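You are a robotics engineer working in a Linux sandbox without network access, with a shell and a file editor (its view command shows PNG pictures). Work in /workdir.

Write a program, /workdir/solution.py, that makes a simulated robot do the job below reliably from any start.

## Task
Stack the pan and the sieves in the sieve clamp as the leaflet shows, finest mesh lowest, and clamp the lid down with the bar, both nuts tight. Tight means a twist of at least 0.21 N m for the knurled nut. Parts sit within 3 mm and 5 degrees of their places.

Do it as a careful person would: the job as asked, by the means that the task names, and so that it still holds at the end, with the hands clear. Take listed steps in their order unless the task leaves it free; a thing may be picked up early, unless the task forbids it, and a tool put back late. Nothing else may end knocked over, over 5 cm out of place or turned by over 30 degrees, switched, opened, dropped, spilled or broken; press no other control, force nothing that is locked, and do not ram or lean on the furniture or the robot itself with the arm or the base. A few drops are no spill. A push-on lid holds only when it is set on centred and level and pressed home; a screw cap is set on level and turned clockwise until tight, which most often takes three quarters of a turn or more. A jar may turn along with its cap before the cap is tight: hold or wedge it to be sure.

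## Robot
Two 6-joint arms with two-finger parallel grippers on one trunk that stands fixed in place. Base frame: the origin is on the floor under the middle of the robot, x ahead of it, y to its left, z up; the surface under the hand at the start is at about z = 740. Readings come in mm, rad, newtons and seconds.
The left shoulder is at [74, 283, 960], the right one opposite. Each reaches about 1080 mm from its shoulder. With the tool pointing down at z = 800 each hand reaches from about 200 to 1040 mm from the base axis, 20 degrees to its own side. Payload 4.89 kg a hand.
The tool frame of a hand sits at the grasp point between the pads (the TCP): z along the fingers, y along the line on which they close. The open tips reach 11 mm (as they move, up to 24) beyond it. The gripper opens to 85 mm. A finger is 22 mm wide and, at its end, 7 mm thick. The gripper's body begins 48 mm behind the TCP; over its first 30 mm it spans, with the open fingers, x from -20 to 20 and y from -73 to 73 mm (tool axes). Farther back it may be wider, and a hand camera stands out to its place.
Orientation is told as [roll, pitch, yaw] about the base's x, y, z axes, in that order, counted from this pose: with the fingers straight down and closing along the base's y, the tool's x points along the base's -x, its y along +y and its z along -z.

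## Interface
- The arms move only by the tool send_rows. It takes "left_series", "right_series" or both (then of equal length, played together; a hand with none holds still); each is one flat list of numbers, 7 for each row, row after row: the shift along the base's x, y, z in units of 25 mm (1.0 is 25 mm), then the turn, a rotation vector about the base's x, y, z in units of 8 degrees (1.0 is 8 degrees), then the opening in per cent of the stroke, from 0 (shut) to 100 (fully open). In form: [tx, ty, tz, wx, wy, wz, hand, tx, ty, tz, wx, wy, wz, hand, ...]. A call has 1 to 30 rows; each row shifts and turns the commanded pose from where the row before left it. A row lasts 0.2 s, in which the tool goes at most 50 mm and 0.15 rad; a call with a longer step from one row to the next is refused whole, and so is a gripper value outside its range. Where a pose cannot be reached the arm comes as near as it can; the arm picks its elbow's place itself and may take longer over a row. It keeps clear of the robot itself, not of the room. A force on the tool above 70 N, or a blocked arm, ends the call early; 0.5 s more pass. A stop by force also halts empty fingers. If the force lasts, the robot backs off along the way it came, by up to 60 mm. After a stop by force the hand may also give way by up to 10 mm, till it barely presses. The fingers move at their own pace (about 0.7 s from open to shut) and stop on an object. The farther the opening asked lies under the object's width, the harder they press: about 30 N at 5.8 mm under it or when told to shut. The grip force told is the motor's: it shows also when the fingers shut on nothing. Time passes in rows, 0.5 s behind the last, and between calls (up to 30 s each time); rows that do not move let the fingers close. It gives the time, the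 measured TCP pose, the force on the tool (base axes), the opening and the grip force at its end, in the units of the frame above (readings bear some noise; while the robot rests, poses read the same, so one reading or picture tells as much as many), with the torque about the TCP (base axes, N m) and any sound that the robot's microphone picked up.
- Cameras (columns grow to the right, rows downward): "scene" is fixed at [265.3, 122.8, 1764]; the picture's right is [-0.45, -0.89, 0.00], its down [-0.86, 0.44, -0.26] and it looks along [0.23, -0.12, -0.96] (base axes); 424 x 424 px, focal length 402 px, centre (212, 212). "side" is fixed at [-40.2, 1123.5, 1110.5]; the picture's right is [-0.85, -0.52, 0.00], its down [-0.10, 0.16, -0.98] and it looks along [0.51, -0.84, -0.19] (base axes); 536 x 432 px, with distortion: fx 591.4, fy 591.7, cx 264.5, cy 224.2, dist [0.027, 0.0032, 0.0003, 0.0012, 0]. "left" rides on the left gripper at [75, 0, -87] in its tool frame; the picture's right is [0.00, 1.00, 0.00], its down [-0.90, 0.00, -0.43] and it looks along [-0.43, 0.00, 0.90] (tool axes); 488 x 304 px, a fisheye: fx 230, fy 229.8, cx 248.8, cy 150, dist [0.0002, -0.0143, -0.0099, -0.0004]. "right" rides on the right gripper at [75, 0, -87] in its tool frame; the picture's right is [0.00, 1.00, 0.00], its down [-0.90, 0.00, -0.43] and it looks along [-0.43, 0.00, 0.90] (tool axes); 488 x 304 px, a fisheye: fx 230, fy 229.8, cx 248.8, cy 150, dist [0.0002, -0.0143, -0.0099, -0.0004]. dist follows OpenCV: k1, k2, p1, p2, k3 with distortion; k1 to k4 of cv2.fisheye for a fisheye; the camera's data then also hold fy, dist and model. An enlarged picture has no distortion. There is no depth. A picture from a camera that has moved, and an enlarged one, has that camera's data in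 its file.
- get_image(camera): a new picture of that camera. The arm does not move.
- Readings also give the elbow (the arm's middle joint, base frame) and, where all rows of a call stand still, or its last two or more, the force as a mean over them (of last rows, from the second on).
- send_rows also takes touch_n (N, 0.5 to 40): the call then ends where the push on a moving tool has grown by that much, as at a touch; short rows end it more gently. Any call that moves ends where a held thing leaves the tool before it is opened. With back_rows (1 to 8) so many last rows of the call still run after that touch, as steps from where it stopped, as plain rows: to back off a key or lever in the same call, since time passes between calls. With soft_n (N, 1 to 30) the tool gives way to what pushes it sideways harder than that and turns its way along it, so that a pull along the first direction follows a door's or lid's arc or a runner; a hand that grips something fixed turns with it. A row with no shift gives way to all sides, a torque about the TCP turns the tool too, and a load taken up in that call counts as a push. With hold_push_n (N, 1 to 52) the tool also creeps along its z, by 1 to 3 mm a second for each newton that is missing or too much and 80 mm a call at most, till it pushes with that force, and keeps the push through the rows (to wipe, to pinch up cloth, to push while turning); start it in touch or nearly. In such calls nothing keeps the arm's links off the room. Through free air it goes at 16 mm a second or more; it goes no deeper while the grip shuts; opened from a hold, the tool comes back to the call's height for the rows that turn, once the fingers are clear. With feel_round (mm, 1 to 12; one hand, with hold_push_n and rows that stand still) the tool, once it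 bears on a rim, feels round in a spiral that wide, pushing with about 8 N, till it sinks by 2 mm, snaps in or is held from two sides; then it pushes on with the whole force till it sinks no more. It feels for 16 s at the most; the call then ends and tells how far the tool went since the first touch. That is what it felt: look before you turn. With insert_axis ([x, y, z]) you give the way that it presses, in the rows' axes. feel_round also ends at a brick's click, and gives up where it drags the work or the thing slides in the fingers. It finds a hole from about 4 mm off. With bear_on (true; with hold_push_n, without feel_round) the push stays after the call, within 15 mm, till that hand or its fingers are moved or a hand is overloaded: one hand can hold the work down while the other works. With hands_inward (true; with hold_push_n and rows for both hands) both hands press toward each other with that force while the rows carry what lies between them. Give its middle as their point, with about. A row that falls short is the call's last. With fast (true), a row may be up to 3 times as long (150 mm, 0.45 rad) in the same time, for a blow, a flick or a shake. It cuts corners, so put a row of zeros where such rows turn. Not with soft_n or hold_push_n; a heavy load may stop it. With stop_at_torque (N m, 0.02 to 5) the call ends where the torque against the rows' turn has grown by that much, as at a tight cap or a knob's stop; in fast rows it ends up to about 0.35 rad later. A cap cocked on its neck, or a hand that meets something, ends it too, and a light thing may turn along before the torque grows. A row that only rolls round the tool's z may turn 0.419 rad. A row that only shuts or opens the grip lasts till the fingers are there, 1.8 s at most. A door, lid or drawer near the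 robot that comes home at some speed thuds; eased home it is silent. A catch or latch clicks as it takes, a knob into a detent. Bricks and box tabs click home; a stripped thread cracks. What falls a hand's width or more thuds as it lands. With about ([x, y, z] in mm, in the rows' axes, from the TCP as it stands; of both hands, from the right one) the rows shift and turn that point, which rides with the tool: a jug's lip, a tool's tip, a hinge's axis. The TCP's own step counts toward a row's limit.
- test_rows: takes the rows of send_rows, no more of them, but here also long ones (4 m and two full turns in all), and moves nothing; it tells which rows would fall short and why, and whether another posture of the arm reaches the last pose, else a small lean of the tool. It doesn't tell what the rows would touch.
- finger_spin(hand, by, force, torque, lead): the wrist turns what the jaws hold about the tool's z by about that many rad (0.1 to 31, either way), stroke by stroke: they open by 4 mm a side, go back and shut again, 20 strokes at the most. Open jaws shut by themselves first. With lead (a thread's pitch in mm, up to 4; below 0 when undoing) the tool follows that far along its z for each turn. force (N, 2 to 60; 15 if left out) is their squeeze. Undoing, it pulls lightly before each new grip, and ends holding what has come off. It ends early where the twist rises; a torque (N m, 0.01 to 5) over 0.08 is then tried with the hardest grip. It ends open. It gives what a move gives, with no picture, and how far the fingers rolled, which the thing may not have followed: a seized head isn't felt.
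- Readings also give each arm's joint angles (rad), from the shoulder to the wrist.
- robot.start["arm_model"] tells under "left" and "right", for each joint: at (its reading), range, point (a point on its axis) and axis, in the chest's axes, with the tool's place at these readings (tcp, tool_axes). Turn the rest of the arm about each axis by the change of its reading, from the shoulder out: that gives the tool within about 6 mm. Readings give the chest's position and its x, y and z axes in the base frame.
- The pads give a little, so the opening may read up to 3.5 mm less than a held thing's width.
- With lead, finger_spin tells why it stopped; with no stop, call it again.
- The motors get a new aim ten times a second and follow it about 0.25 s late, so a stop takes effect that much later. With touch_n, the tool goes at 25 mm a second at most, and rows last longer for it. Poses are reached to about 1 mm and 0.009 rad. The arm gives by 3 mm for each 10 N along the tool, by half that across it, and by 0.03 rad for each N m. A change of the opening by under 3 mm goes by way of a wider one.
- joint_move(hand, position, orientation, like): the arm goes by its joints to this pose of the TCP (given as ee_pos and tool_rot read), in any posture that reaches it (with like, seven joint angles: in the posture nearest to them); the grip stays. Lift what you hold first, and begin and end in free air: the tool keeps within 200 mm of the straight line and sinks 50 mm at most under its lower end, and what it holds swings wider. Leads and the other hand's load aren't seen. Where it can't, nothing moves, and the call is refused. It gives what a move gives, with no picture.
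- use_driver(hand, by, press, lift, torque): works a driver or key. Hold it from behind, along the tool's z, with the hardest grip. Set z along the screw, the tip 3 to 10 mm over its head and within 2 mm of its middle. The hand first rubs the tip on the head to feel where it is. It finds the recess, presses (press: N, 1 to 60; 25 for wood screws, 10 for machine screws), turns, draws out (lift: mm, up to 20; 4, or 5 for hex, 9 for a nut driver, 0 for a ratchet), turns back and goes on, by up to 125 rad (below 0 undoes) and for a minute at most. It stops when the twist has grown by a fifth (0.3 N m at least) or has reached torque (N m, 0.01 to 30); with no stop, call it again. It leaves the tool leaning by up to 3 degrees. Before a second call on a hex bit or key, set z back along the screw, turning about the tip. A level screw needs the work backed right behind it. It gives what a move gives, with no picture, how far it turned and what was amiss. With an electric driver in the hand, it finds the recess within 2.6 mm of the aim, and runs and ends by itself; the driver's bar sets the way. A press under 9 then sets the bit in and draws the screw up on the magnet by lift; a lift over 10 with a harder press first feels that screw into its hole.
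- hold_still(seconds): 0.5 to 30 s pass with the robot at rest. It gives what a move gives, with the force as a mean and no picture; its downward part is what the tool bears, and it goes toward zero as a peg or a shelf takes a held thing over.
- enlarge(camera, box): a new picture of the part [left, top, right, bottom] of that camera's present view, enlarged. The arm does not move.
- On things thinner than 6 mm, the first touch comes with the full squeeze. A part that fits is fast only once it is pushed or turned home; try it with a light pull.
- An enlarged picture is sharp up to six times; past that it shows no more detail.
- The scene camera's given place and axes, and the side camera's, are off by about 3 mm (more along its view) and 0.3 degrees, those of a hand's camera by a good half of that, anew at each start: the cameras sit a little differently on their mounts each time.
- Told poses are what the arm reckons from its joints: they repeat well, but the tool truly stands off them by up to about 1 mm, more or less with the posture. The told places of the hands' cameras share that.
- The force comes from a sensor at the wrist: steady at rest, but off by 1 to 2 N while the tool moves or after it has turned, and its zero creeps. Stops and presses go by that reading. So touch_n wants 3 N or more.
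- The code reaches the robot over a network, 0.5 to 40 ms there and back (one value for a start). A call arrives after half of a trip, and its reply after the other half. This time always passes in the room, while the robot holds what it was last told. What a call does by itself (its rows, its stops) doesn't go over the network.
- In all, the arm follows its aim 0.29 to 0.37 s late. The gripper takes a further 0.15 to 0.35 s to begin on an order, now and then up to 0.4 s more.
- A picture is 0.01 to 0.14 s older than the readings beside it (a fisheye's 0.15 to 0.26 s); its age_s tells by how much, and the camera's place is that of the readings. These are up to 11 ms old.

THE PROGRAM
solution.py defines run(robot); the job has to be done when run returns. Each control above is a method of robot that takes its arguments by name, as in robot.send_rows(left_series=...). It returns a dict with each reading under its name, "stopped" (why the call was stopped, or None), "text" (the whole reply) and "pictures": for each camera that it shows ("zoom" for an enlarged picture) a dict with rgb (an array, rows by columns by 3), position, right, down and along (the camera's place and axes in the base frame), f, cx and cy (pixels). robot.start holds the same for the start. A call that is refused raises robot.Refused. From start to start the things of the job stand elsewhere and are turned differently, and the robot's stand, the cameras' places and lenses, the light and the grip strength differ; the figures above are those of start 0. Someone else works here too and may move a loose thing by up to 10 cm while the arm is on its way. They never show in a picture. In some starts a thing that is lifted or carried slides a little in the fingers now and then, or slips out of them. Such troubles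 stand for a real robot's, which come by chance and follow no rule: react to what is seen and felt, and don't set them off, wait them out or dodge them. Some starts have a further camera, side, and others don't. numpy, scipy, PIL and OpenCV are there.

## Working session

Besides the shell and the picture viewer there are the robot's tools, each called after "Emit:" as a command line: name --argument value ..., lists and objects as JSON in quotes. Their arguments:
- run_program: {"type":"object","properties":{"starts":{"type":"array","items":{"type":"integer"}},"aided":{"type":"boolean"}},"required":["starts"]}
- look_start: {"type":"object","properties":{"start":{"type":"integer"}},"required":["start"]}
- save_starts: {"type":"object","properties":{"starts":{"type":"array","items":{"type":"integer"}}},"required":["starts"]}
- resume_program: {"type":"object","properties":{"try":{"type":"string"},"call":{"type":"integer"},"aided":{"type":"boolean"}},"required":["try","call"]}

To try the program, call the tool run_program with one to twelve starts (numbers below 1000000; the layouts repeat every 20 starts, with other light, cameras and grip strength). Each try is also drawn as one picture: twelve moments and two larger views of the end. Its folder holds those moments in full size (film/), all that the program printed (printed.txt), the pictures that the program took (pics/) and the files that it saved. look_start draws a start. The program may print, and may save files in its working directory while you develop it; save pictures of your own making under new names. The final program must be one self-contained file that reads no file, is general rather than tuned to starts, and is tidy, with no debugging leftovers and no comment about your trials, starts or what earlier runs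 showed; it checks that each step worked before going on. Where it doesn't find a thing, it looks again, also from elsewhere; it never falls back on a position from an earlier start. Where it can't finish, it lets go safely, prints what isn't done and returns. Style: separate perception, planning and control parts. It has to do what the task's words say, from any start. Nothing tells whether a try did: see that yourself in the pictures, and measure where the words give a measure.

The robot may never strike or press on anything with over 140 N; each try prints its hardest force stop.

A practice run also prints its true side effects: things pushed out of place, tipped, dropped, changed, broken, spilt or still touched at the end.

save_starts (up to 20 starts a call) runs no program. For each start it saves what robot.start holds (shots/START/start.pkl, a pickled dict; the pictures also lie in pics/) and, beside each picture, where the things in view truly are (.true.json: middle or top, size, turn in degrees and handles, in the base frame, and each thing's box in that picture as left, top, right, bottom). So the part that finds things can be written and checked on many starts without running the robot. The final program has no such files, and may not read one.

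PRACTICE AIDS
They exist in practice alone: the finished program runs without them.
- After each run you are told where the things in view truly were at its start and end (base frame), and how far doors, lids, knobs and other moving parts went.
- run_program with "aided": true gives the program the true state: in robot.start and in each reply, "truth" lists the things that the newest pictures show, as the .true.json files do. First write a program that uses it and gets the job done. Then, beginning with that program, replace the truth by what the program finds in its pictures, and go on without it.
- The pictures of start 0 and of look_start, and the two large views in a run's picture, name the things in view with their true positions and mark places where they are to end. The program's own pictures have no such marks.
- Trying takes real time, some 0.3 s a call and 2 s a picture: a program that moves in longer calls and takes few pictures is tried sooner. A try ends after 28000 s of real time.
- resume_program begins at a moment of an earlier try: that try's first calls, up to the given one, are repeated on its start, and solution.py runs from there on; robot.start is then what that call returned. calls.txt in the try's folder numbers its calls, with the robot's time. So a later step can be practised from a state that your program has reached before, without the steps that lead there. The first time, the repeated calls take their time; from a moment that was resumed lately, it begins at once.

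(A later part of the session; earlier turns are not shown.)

Emit:
run_program --starts '[244,245,246,247,248,249,250,251,252,253,254,255]' --aided false

```text
start 244: the program ran to its end; ended at 1024 s after 326 calls; force stops 0; side effects: none; picture: runs/034_start244/film.png
truly, at the start (base frame, mm): sieve clamp middle [598.0, 104.0, 843.0], turned 170.0 degrees; sieve pan middle [604.0, -198.0, 758.0], turned -152.0 degrees; purple sieve middle [760.0, 86.0, 754.0], turned -1.0 degrees; blue sieve middle [530.0, 300.0, 758.0], turned 15.0 degrees; green sieve middle [738.0, -149.0, 758.0], turned -85.0 degrees; yellow sieve middle [645.0, 264.0, 758.0], turned -90.0 degrees; orange sieve middle [753.0, 376.0, 758.0], turned -90.0 degrees; red sieve middle [408.0, 66.0, 754.0], turned -83.0 degrees; sieve lid middle [645.0, 376.0, 761.0], turned -90.0 degrees; clamp bar middle [817.0, -275.0, 755.0], turned -42.0 degrees; knurled nut middle [561.0, -286.0, 752.0], turned -74.0 degrees; knurled nut middle [635.0, -30.0, 748.0], turned 142.0 degrees; sieve clamp tray middle [635.0, -214.0, 746.0], turned -85.0 degrees; sieve tray middle [645.0, 320.0, 745.0], turned -90.0 degrees; sieve stack leaflet middle [925.0, 45.0, 873.0], turned -90.0 degrees
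truly, at the end (base frame, mm): sieve clamp middle [597.0, 104.0, 843.0], turned 170.0 degrees; sieve pan middle [598.0, 104.0, 772.0], turned 171.0 degrees; purple sieve middle [598.0, 104.0, 794.0], turned -9.0 degrees; blue sieve middle [598.0, 105.0, 816.0], turned -10.0 degrees; green sieve middle [598.0, 104.0, 838.0], turned -10.0 degrees; yellow sieve middle [598.0, 104.0, 860.0], turned 169.0 degrees; orange sieve middle [597.0, 105.0, 882.0], turned -9.0 degrees; red sieve middle [597.0, 105.0, 904.0], turned 169.0 degrees; sieve lid middle [598.0, 104.0, 929.0], turned -99.0 degrees; clamp bar middle [597.0, 104.0, 927.0], turned -9.0 degrees; knurled nut middle [536.0, 115.0, 941.0], turned -114.0 degrees; knurled nut middle [659.0, 94.0, 941.0], turned 126.0 degrees; sieve clamp tray middle [635.0, -214.0, 746.0], turned -85.0 degrees
red sieve: the red sieve is not where it was looked for
Done.

start 245: the program ran to its end; ended at 1059 s after 348 calls; force stops 0; side effects: none; picture: runs/034_start245/film.png
truly, at the start (base frame, mm): sieve clamp middle [782.0, -70.0, 843.0], turned -9.0 degrees; sieve pan middle [614.0, -67.0, 754.0], turned -62.0 degrees; purple sieve middle [816.0, 97.0, 754.0], turned 156.0 degrees; blue sieve middle [686.0, 357.0, 758.0], turned 171.0 degrees; green sieve middle [841.0, -295.0, 758.0], turned -134.0 degrees; yellow sieve middle [656.0, 223.0, 758.0], turned 16.0 degrees; orange sieve middle [873.0, 375.0, 758.0], turned -52.0 degrees; red sieve middle [529.0, 64.0, 754.0], turned 47.0 degrees; sieve lid middle [491.0, 194.0, 757.0], turned 10.0 degrees; clamp bar middle [912.0, -403.0, 756.0], turned -160.0 degrees; knurled nut middle [678.0, -352.0, 752.0], turned 123.0 degrees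; knurled nut middle [683.0, -408.0, 752.0], turned -8.0 degrees; sieve clamp tray middle [731.0, -324.0, 746.0], turned -83.0 degrees; sieve tray middle [746.0, 307.0, 745.0], turned -90.0 degrees; sieve stack leaflet middle [1024.0, 58.0, 873.0], turned -90.0 degrees
truly, at the end (base frame, mm): sieve clamp middle [781.0, -70.0, 843.0], turned -9.0 degrees; sieve pan middle [782.0, -70.0, 772.0], turned -8.0 degrees; purple sieve middle [781.0, -70.0, 794.0], turned 170.0 degrees; blue sieve middle [781.0, -70.0, 816.0], turned 167.0 degrees; green sieve middle [781.0, -70.0, 838.0], turned 170.0 degrees; yellow sieve middle [781.0, -71.0, 860.0], turned -8.0 degrees; orange sieve middle [781.0, -70.0, 882.0], turned -8.0 degrees; red sieve middle [781.0, -70.0, 904.0], turned -8.0 degrees; sieve lid middle [781.0, -70.0, 929.0], turned 140.0 degrees; clamp bar middle [782.0, -71.0, 927.0], turned 171.0 degrees; knurled nut middle [843.0, -80.0, 941.0], turned -176.0 degrees; knurled nut middle [720.0, -60.0, 941.0], turned -49.0 degrees
lid: the lid is not where it was looked for
Done.

start 246: the program ran to its end; ended at 1069 s after 358 calls; force stops 0; side effects: none; picture: runs/034_start246/film.png
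truly, at the start (base frame, mm): sieve clamp middle [690.0, 62.0, 843.0], turned -90.0 degrees; sieve pan middle [695.0, -174.0, 758.0], turned -90.0 degrees; purple sieve middle [823.0, 65.0, 754.0], turned -92.0 degrees; blue sieve middle [587.0, 376.0, 758.0], turned -90.0 degrees; green sieve middle [696.0, -274.0, 758.0], turned 94.0 degrees; yellow sieve middle [696.0, 265.0, 758.0], turned -90.0 degrees; orange sieve middle [803.0, 378.0, 758.0], turned -90.0 degrees; red sieve middle [378.0, 194.0, 754.0], turned 102.0 degrees; sieve lid middle [695.0, 377.0, 761.0], turned -90.0 degrees; clamp bar middle [540.0, 39.0, 746.0], turned -134.0 degrees; knurled nut middle [811.0, -363.0, 750.0], turned -157.0 degrees; knurled nut middle [871.0, -284.0, 751.0], turned 61.0 degrees; sieve tray middle [696.0, 321.0, 745.0], turned -90.0 degrees; sieve clamp tray middle [695.0, -230.0, 746.0], turned -90.0 degrees
truly, at the end (base frame, mm): sieve clamp middle [690.0, 62.0, 843.0], turned -90.0 degrees; sieve pan middle [690.0, 61.0, 772.0], turned -90.0 degrees; purple sieve middle [689.0, 62.0, 794.0], turned -90.0 degrees; blue sieve middle [690.0, 61.0, 816.0], turned -90.0 degrees; green sieve middle [690.0, 61.0, 838.0], turned 90.0 degrees; yellow sieve middle [690.0, 61.0, 860.0], turned -89.0 degrees; orange sieve middle [689.0, 61.0, 882.0], turned -90.0 degrees; red sieve middle [690.0, 62.0, 904.0], turned 90.0 degrees; sieve lid middle [690.0, 62.0, 929.0], turned -135.0 degrees; clamp bar middle [689.0, 62.0, 927.0], turned -90.0 degrees; knurled nut middle [689.0, 124.0, 941.0], turned -97.0 degrees; knurled nut middle [690.0, 0.0, 941.0], turned 37.0 degrees
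bar: the bar left the fingers
Done.

start 247: the program ran to its end; ended at 994 s after 318 calls; force stops 0; side effects: none; picture: runs/034_start247/film.png
truly, at the start (base frame, mm): sieve clamp middle [662.0, -91.0, 843.0], turned -171.0 degrees; sieve pan middle [665.0, -269.0, 758.0], turned 149.0 degrees; purple sieve middle [806.0, 149.0, 758.0], turned 171.0 degrees; blue sieve middle [645.0, 275.0, 758.0], turned 116.0 degrees; green sieve middle [440.0, -112.0, 754.0], turned 73.0 degrees; yellow sieve middle [695.0, 164.0, 758.0], turned -90.0 degrees; orange sieve middle [775.0, 303.0, 758.0], turned -17.0 degrees; red sieve middle [587.0, 164.0, 758.0], turned -90.0 degrees; sieve lid middle [394.0, 239.0, 757.0], turned -167.0 degrees; clamp bar middle [867.0, -483.0, 746.0], turned 173.0 degrees; knurled nut middle [571.0, -411.0, 752.0], turned 171.0 degrees; knurled nut middle [908.0, -342.0, 748.0], turned 60.0 degrees; sieve tray middle [695.0, 220.0, 745.0], turned -90.0 degrees; sieve clamp tray middle [695.0, -330.0, 746.0], turned -90.0 degrees
truly, at the end (base frame, mm): sieve clamp middle [662.0, -91.0, 843.0], turned -171.0 degrees; sieve pan middle [662.0, -91.0, 772.0], turned -172.0 degrees; purple sieve middle [663.0, -92.0, 794.0], turned -170.0 degrees; blue sieve middle [662.0, -91.0, 816.0], turned 9.0 degrees; green sieve middle [662.0, -91.0, 838.0], turned 8.0 degrees; yellow sieve middle [663.0, -91.0, 860.0], turned -172.0 degrees; orange sieve middle [662.0, -91.0, 882.0], turned 8.0 degrees; red sieve middle [662.0, -91.0, 904.0], turned 10.0 degrees; sieve lid middle [662.0, -91.0, 929.0], turned 155.0 degrees; clamp bar middle [662.0, -92.0, 927.0], turned -171.0 degrees; knurled nut middle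 [723.0, -81.0, 941.0], turned -121.0 degrees; knurled nut middle [601.0, -101.0, 941.0], turned 2.0 degrees
lid: the lid is not where it was looked for
Done.

start 248: the program ran to its end; ended at 932 s after 304 calls; force stops 0; side effects: none; picture: runs/034_start248/film.png
truly, at the start (base frame, mm): sieve clamp middle [599.0, -47.0, 843.0], turned -141.0 degrees; sieve pan middle [721.0, -326.0, 758.0], turned -13.0 degrees; purple sieve middle [782.0, 69.0, 756.0], turned 60.0 degrees; blue sieve middle [561.0, 276.0, 758.0], turned -88.0 degrees; green sieve middle [771.0, -138.0, 754.0], turned -112.0 degrees; yellow sieve middle [793.0, 187.0, 758.0], turned -2.0 degrees; orange sieve middle [777.0, 283.0, 758.0], turned -88.0 degrees; red sieve middle [546.0, 164.0, 758.0], turned -112.0 degrees; sieve lid middle [664.0, 223.0, 761.0], turned -114.0 degrees; clamp bar middle [587.0, -354.0, 757.0], turned -74.0 degrees; knurled nut middle [679.0, -187.0, 748.0], turned -115.0 degrees; knurled nut middle [817.0, -418.0, 752.0], turned 143.0 degrees; sieve tray middle [671.0, 224.0, 745.0], turned -88.0 degrees; sieve clamp tray middle [675.0, -335.0, 746.0], turned -91.0 degrees
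truly, at the end (base frame, mm): sieve clamp middle [599.0, -47.0, 843.0], turned -141.0 degrees; sieve pan middle [599.0, -46.0, 772.0], turned 39.0 degrees; purple sieve middle [599.0, -47.0, 794.0], turned 39.0 degrees; blue sieve middle [600.0, -48.0, 816.0], turned -142.0 degrees; green sieve middle [600.0, -48.0, 838.0], turned -142.0 degrees; yellow sieve middle [600.0, -48.0, 860.0], turned 37.0 degrees; orange sieve middle [600.0, -48.0, 882.0], turned -142.0 degrees; red sieve middle [599.0, -47.0, 904.0], turned -142.0 degrees; sieve lid middle [600.0, -48.0, 929.0], turned -119.0 degrees; clamp bar middle [599.0, -47.0, 927.0], turned 39.0 degrees; knurled nut middle [551.0, -86.0, 941.0], turned 131.0 degrees; knurled nut middle [647.0, -8.0, 941.0], turned -175.0 degrees
Done.

start 249: the program ran to its end; ended at 975 s after 309 calls; force stops 0; side effects: none; picture: runs/034_start249/film.png
truly, at the start (base frame, mm): sieve clamp middle [532.0, 52.0, 843.0], turned 56.0 degrees; sieve pan middle [765.0, -180.0, 758.0], turned 127.0 degrees; purple sieve middle [813.0, 242.0, 758.0], turned 154.0 degrees; blue sieve middle [630.0, 391.0, 758.0], turned 66.0 degrees; green sieve middle [762.0, -300.0, 758.0], turned -36.0 degrees; yellow sieve middle [695.0, 264.0, 758.0], turned -90.0 degrees; orange sieve middle [809.0, 393.0, 758.0], turned -131.0 degrees; red sieve middle [587.0, 264.0, 758.0], turned -90.0 degrees; sieve lid middle [452.0, 347.0, 757.0], turned -80.0 degrees; clamp bar middle [533.0, -292.0, 757.0], turned -24.0 degrees; knurled nut middle [734.0, -396.0, 748.0], turned 106.0 degrees; knurled nut middle [816.0, -44.0, 748.0], turned 46.0 degrees; sieve tray middle [695.0, 320.0, 745.0], turned -90.0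 degrees; sieve clamp tray middle [695.0, -230.0, 746.0], turned -90.0 degrees
truly, at the end (base frame, mm): sieve clamp middle [532.0, 52.0, 843.0], turned 56.0 degrees; sieve pan middle [532.0, 52.0, 772.0], turned -125.0 degrees; purple sieve middle [532.0, 52.0, 794.0], turned 55.0 degrees; blue sieve middle [533.0, 51.0, 816.0], turned -124.0 degrees; green sieve middle [532.0, 51.0, 838.0], turned 55.0 degrees; yellow sieve middle [532.0, 52.0, 860.0], turned -126.0 degrees; orange sieve middle [532.0, 52.0, 882.0], turned 56.0 degrees; red sieve middle [532.0, 52.0, 904.0], turned -125.0 degrees; sieve lid middle [532.0, 52.0, 929.0], turned -115.0 degrees; clamp bar middle [532.0, 51.0, 927.0], turned 56.0 degrees; knurled nut middle [497.0, 1.0, 941.0], turned 82.0 degrees; knurled nut middle [566.0, 103.0, 941.0], turned 81.0 degrees
Done.

start 250: the program ran to its end; ended at 1060 s after 344 calls; force stops 0; side effects: none; picture: runs/034_start250/film.png
truly, at the start (base frame, mm): sieve clamp middle [775.0, -6.0, 843.0], turned 72.0 degrees; sieve pan middle [544.0, -36.0, 754.0], turned 82.0 degrees; purple sieve middle [725.0, 205.0, 758.0], turned 11.0 degrees; blue sieve middle [554.0, 356.0, 758.0], turned -94.0 degrees; green sieve middle [717.0, -218.0, 758.0], turned -55.0 degrees; yellow sieve middle [522.0, 67.0, 754.0], turned -96.0 degrees; orange sieve middle [787.0, 339.0, 758.0], turned 40.0 degrees; red sieve middle [547.0, 244.0, 758.0], turned -94.0 degrees; sieve lid middle [662.0, 349.0, 761.0], turned -94.0 degrees; clamp bar middle [615.0, -332.0, 750.0], turned 26.0 degrees; knurled nut middle [417.0, -304.0, 748.0], turned 146.0 degrees; knurled nut middle [828.0, -202.0, 752.0], turned -164.0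 degrees; sieve tray middle [658.0, 293.0, 745.0], turned -94.0 degrees; sieve clamp tray middle [695.0, -280.0, 746.0], turned -90.0 degrees
truly, at the end (base frame, mm): sieve clamp middle [775.0, -6.0, 843.0], turned 72.0 degrees; sieve pan middle [775.0, -6.0, 772.0], turned 71.0 degrees; purple sieve middle [775.0, -6.0, 794.0], turned -109.0 degrees; blue sieve middle [775.0, -6.0, 816.0], turned -110.0 degrees; green sieve middle [774.0, -5.0, 838.0], turned -110.0 degrees; yellow sieve middle [775.0, -6.0, 860.0], turned -110.0 degrees; orange sieve middle [775.0, -6.0, 882.0], turned 71.0 degrees; red sieve middle [775.0, -6.0, 904.0], turned -109.0 degrees; sieve lid middle [775.0, -5.0, 929.0], turned -113.0 degrees; clamp bar middle [775.0, -6.0, 927.0], turned -108.0 degrees; knurled nut middle [755.0, -65.0, 941.0], turned 95.0 degrees; knurled nut middle [794.0, 53.0, 941.0], turned -123.0 degrees
bar: the fingers did not get down round the bar
Done.

start 251: the program ran to its end; ended at 996 s after 307 calls; force stops 0; side effects: none; picture: runs/034_start251/film.png
truly, at the start (base frame, mm): sieve clamp middle [703.0, -17.0, 843.0], turned -22.0 degrees; sieve pan middle [344.0, -153.0, 754.0], turned -89.0 degrees; purple sieve middle [754.0, 186.0, 758.0], turned -65.0 degrees; blue sieve middle [537.0, 326.0, 758.0], turned -90.0 degrees; green sieve middle [662.0, -295.0, 758.0], turned 52.0 degrees; yellow sieve middle [645.0, 214.0, 758.0], turned -90.0 degrees; orange sieve middle [498.0, 11.0, 754.0], turned 44.0 degrees; red sieve middle [537.0, 214.0, 758.0], turned -90.0 degrees; sieve lid middle [645.0, 326.0, 761.0], turned -90.0 degrees; clamp bar middle [566.0, -336.0, 757.0], turned -79.0 degrees;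 knurled nut middle [526.0, -147.0, 750.0], turned 22.0 degrees; knurled nut middle [754.0, -358.0, 752.0], turned 16.0 degrees; sieve tray middle [645.0, 270.0, 745.0], turned -90.0 degrees; sieve clamp tray middle [645.0, -280.0, 746.0], turned -90.0 degrees; sieve stack leaflet middle [925.0, 40.0, 873.0], turned -91.0 degrees
truly, at the end (base frame, mm): sieve clamp middle [703.0, -17.0, 843.0], turned -22.0 degrees; sieve pan middle [703.0, -16.0, 772.0], turned -22.0 degrees; purple sieve middle [703.0, -17.0, 794.0], turned 157.0 degrees; blue sieve middle [703.0, -17.0, 816.0], turned 157.0 degrees; green sieve middle [704.0, -16.0, 838.0], turned 158.0 degrees; yellow sieve middle [704.0, -16.0, 860.0], turned 157.0 degrees; orange sieve middle [704.0, -17.0, 882.0], turned -23.0 degrees; red sieve middle [704.0, -17.0, 904.0], turned 157.0 degrees; sieve lid middle [703.0, -17.0, 929.0], turned -111.0 degrees; clamp bar middle [703.0, -17.0, 927.0], turned -22.0 degrees; knurled nut middle [760.0, -40.0, 941.0], turned 13.0 degrees; knurled nut middle [645.0, 6.0, 941.0], turned 14.0 degrees; sieve clamp tray middle [645.0, -280.0, 746.0], turned -90.0 degrees
Done.

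start 252: the program ran to its end; ended at 989 s after 311 calls; force stops 0; side effects: none; picture: runs/034_start252/film.png
truly, at the start (base frame, mm): sieve clamp middle [692.0, -166.0, 843.0], turned -177.0 degrees; sieve pan middle [423.0, -268.0, 754.0], turned -124.0 degrees; purple sieve middle [751.0, 109.0, 758.0], turned -92.0 degrees; blue sieve middle [331.0, 37.0, 754.0], turned 11.0 degrees; green sieve middle [642.0, -335.0, 758.0], turned -43.0 degrees; yellow sieve middle [657.0, 82.0, 758.0], turned -97.0 degrees; orange sieve middle [754.0, 221.0, 758.0], turned -92.0 degrees; red sieve middle [540.0, 230.0, 758.0], turned -77.0 degrees; sieve lid middle [646.0, 224.0, 761.0], turned -92.0 degrees; clamp bar middle [506.0, -80.0, 746.0], turned 94.0 degrees; knurled nut middle [536.0, -303.0, 752.0], turned 119.0 degrees; knurled nut middle [561.0, -436.0, 752.0], turned 115.0 degrees; sieve clamp tray middle [645.0, -380.0, 746.0], turned -90.0 degrees; sieve tray middle [645.0, 168.0, 745.0], turned -92.0 degrees; sieve stack leaflet middle [925.0, -105.0, 873.0], turned -90.0 degrees
truly, at the end (base frame, mm): sieve clamp middle [692.0, -166.0, 843.0], turned -177.0 degrees; sieve pan middle [692.0, -166.0, 772.0], turned 2.0 degrees; purple sieve middle [692.0, -165.0, 794.0], turned -178.0 degrees; blue sieve middle [692.0, -166.0, 816.0], turned 1.0 degrees; green sieve middle [692.0, -166.0, 838.0], turned 3.0 degrees; yellow sieve middle [692.0, -167.0, 860.0], turned -177.0 degrees; orange sieve middle [692.0, -166.0, 882.0], turned -178.0 degrees; red sieve middle [692.0, -166.0, 904.0], turned -178.0 degrees; sieve lid middle [692.0, -166.0, 929.0], turned -134.0 degrees; clamp bar middle [692.0, -166.0, 927.0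], turned -177.0 degrees; knurled nut middle [630.0, -169.0, 941.0], turned 7.0 degrees; knurled nut middle [754.0, -163.0, 941.0], turned -179.0 degrees; sieve clamp tray middle [645.0, -380.0, 746.0], turned -90.0 degrees
Done.

start 253: the program ran to its end; ended at 969 s after 309 calls; force stops 0; side effects: none; picture: runs/034_start253/film.png
truly, at the start (base frame, mm): sieve clamp middle [558.0, -55.0, 843.0], turned 121.0 degrees; sieve pan middle [760.0, -254.0, 758.0], turned 21.0 degrees; purple sieve middle [767.0, 35.0, 754.0], turned -19.0 degrees; blue sieve middle [585.0, 320.0, 758.0], turned -93.0 degrees; green sieve middle [779.0, -415.0, 758.0], turned -20.0 degrees; yellow sieve middle [613.0, 422.0, 756.0], turned 169.0 degrees; orange sieve middle [458.0, 146.0, 754.0], turned 27.0 degrees; red sieve middle [776.0, -92.0, 754.0], turned -50.0 degrees; sieve lid middle [693.0, 315.0, 761.0], turned -93.0 degrees; clamp bar middle [684.0, -335.0, 750.0], turned 178.0 degrees; knurled nut middle [671.0, -437.0, 752.0], turned 80.0 degrees; knurled nut middle [626.0, -388.0, 752.0], turned 95.0 degrees; sieve tray middle [690.0, 259.0, 745.0], turned -93.0 degrees; sieve clamp tray middle [697.0, -333.0, 746.0], turned -90.0 degrees
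truly, at the end (base frame, mm): sieve clamp middle [559.0, -55.0, 843.0], turned 121.0 degrees; sieve pan middle [558.0, -55.0, 772.0], turned -58.0 degrees; purple sieve middle [558.0, -56.0, 794.0], turned -57.0 degrees; blue sieve middle [559.0, -55.0, 816.0], turned -59.0 degrees; green sieve middle [559.0, -55.0, 838.0], turned 121.0 degrees; yellow sieve middle [559.0, -55.0, 860.0], turned 120.0 degrees; orange sieve middle [560.0, -55.0, 882.0], turned -60.0 degrees; red sieve middle [559.0, -55.0, 904.0], turned -58.0 degrees; sieve lid middle [560.0, -55.0, 929.0], turned -106.0 degrees; clamp bar middle [558.0, -55.0, 927.0], turned 122.0 degrees; knurled nut middle [591.0, -108.0, 941.0], turned -129.0 degrees; knurled nut middle [526.0, -2.0, 941.0], turned 50.0 degrees
Done.

start 254: the program ran to its end; ended at 1023 s after 339 calls; force stops 0; side effects: none; picture: runs/034_start254/film.png
truly, at the start (base frame, mm): sieve clamp middle [580.0, -98.0, 843.0], turned -143.0 degrees; sieve pan middle [772.0, -134.0, 754.0], turned -102.0 degrees; purple sieve middle [586.0, 55.0, 754.0], turned 179.0 degrees; blue sieve middle [573.0, 304.0, 758.0], turned -92.0 degrees; green sieve middle [742.0, 4.0, 754.0], turned 176.0 degrees; yellow sieve middle [680.0, 162.0, 758.0], turned 129.0 degrees; orange sieve middle [788.0, 297.0, 758.0], turned -92.0 degrees; red sieve middle [569.0, 192.0, 758.0], turned -92.0 degrees; sieve lid middle [681.0, 300.0, 761.0], turned -92.0 degrees; clamp bar middle [531.0, -289.0, 757.0], turned -94.0 degrees; knurled nut middle [638.0, -384.0, 752.0], turned 139.0 degrees; knurled nut middle [645.0, -440.0, 753.0], turned -31.0 degrees; sieve tray middle [679.0, 244.0, 745.0], turned -92.0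 degrees; sieve clamp tray middle [695.0, -330.0, 746.0], turned -90.0 degrees
truly, at the end (base frame, mm): sieve clamp middle [580.0, -98.0, 843.0], turned -143.0 degrees; sieve pan middle [579.0, -98.0, 772.0], turned -144.0 degrees; purple sieve middle [579.0, -97.0, 794.0], turned -144.0 degrees; blue sieve middle [579.0, -97.0, 816.0], turned -145.0 degrees; green sieve middle [579.0, -98.0, 838.0], turned -144.0 degrees; yellow sieve middle [579.0, -97.0, 860.0], turned -144.0 degrees; orange sieve middle [578.0, -97.0, 882.0], turned -144.0 degrees; red sieve middle [579.0, -97.0, 904.0], turned -142.0 degrees; sieve lid middle [580.0, -97.0, 929.0], turned -146.0 degrees; clamp bar middle [579.0, -99.0, 927.0], turned 37.0 degrees; knurled nut middle [530.0, -135.0, 941.0], turned 108.0 degrees; knurled nut middle [630.0, -61.0, 941.0], turned 111.0 degrees
yellow sieve: the yellow sieve is not where it was looked for
red sieve: the red sieve sits askew
Done.

start 255: the program ran to its end; ended at 1058 s after 369 calls; force stops 0; side effects: none; picture: runs/034_start255/film.png
truly, at the start (base frame, mm): sieve clamp middle [775.0, -137.0, 843.0], turned 73.0 degrees; sieve pan middle [667.0, -347.0, 758.0], turned -54.0 degrees; purple sieve middle [803.0, 64.0, 758.0], turned -90.0 degrees; blue sieve middle [538.0, -134.0, 754.0], turned 10.0 degrees; green sieve middle [799.0, -419.0, 758.0], turned -143.0 degrees; yellow sieve middle [581.0, 201.0, 758.0], turned -28.0 degrees; orange sieve middle [803.0, 176.0, 758.0], turned -90.0 degrees; red sieve middle [661.0, 47.0, 758.0], turned -86.0 degrees; sieve lid middle [695.0, 176.0, 761.0], turned -90.0 degrees; clamp bar middle [412.0, -168.0, 746.0], turned 125.0 degrees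; knurled nut middle [511.0, -476.0, 750.0], turned -84.0 degrees; knurled nut middle [625.0, -528.0, 752.0], turned -110.0 degrees; sieve tray middle [695.0, 120.0, 745.0], turned -90.0 degrees; sieve clamp tray middle [689.0, -426.0, 746.0], turned -90.0 degrees
truly, at the end (base frame, mm): sieve clamp middle [775.0, -137.0, 843.0], turned 73.0 degrees; sieve pan middle [775.0, -137.0, 772.0], turned -108.0 degrees; purple sieve middle [775.0, -137.0, 794.0], turned -107.0 degrees; blue sieve middle [775.0, -137.0, 816.0], turned 72.0 degrees; green sieve middle [774.0, -137.0, 838.0], turned -108.0 degrees; yellow sieve middle [774.0, -137.0, 860.0], turned -108.0 degrees; orange sieve middle [774.0, -138.0, 882.0], turned -106.0 degrees; red sieve middle [774.0, -139.0, 904.0], turned -107.0 degrees; sieve lid middle [775.0, -138.0, 929.0], turned 164.0 degrees; clamp bar middle [776.0, -137.0, 927.0], turned -107.0 degrees; knurled nut middle [757.0, -196.0, 941.0], turned -123.0 degrees; knurled nut middle [794.0, -78.0, 941.0], turned 21.0 degrees
purple sieve: the purple sieve is not where it was looked for
lid: the lid sits askew
lid: the lid sits askew
Done.
```

```bash
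cd /workdir; cp solution.py v/solution_034.py; ls runs/034_start255; ls runs/034_start255/pics | wc -l; cat runs/034_start255/printed.txt; grep -n "" runs/034_start255/calls.txt | sed -n 175,290p | cut -c1-150
```

```text
calls.txt
film
film.png
pics
printed.txt
solution.py
228
purple sieve: the purple sieve is not where it was looked for
lid: the lid sits askew
lid: the lid sits askew
Done.
175:175 373.6 s enlarge
176:176 375.7 s send_rows
177:177 375.7 s enlarge
178:178 378.2 s send_rows
179:179 379.7 s send_rows
180:180 381.3 s send_rows
181:181 383.2 s send_rows
182:182 385.4 s send_rows
183:183 385.4 s enlarge
184:184 387.6 s send_rows
185:185 393.8 s send_rows
186:186 400.1 s send_rows
187:187 400.1 s enlarge
188:188 404.4 s send_rows
189:189 407.3 s send_rows
190:190 407.4 s enlarge
191:191 409.3 s send_rows
192:192 411.9 s send_rows
193:193 413.4 s send_rows
194:194 415.6 s send_rows
195:195 415.6 s enlarge
196:196 418.4 s send_rows
197:197 418.4 s enlarge
198:198 420.7 s send_rows
199:199 420.7 s enlarge
200:200 423.4 s send_rows
201:201 425.0 s send_rows
202:202 426.6 s send_rows
203:203 428.5 s send_rows
204:204 430.7 s send_rows
205:205 430.7 s enlarge
206:206 432.9 s send_rows
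207:207 440.3 s send_rows
208:208 445.2 s send_rows
209:209 446.6 s send_rows
210:210 446.6 s enlarge
211:211 450.3 s send_rows
212:212 453.8 s send_rows
213:213 453.9 s enlarge
214:214 455.7 s send_rows
215:215 458.4 s send_rows
216:216 459.6 s send_rows
217:217 461.8 s send_rows
218:218 461.9 s enlarge
219:219 466.9 s send_rows
220:220 466.9 s enlarge
221:221 469.0 s send_rows
222:222 469.0 s enlarge
223:223 471.5 s send_rows
224:224 472.9 s send_rows
225:225 474.6 s send_rows
226:226 476.4 s send_rows
227:227 478.7 s send_rows
228:228 478.7 s enlarge
229:229 483.7 s send_rows
230:230 485.1 s send_rows
231:231 485.2 s enlarge
232:232 488.9 s send_rows
233:233 493.2 s send_rows
234:234 493.2 s enlarge
235:235 495.1 s send_rows
236:236 497.7 s send_rows
237:237 499.1 s send_rows
238:238 501.4 s send_rows
239:239 501.4 s enlarge
240:240 507.8 s send_rows
241:241 507.8 s enlarge
242:242 509.8 s send_rows
243:243 509.8 s enlarge
244:244 512.5 s send_rows
245:245 514.9 s send_rows
246:246 516.6 s send_rows
247:247 518.6 s send_rows
248:248 520.9 s send_rows
249:249 520.9 s enlarge
250:250 526.9 s send_rows
251:251 528.4 s send_rows
252:252 528.4 s enlarge
253:253 533.5 s send_rows
254:254 537.6 s send_rows
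255:255 537.7 s enlarge
256:256 539.6 s send_rows
257:257 542.2 s send_rows
258:258 543.4 s send_rows
259:259 545.7 s send_rows
260:260 545.7 s enlarge
261:261 551.9 s send_rows
262:262 551.9 s enlarge
263:263 553.9 s send_rows
264:264 554.0 s enlarge
265:265 556.5 s send_rows
266:266 558.1 s send_rows
267:267 559.7 s send_rows
268:268 624.7 s finger_spin
269:269 688.8 s finger_spin
270:270 702.8 s finger_spin
271:271 709.4 s send_rows
272:272 709.4 s enlarge
273:273 715.1 s send_rows
274:274 717.1 s send_rows
275:275 717.1 s enlarge
276:276 722.5 s send_rows
277:277 725.7 s send_rows
278:278 725.7 s enlarge
279:279 727.6 s send_rows
280:280 730.2 s send_rows
281:281 731.7 s send_rows
282:282 733.9 s send_rows
283:283 733.9 s enlarge
284:284 738.8 s send_rows
285:285 738.8 s enlarge
286:286 740.9 s send_rows
287:287 741.0 s enlarge
288:288 743.6 s send_rows
289:289 745.0 s send_rows
290:290 746.7 s send_rows
```

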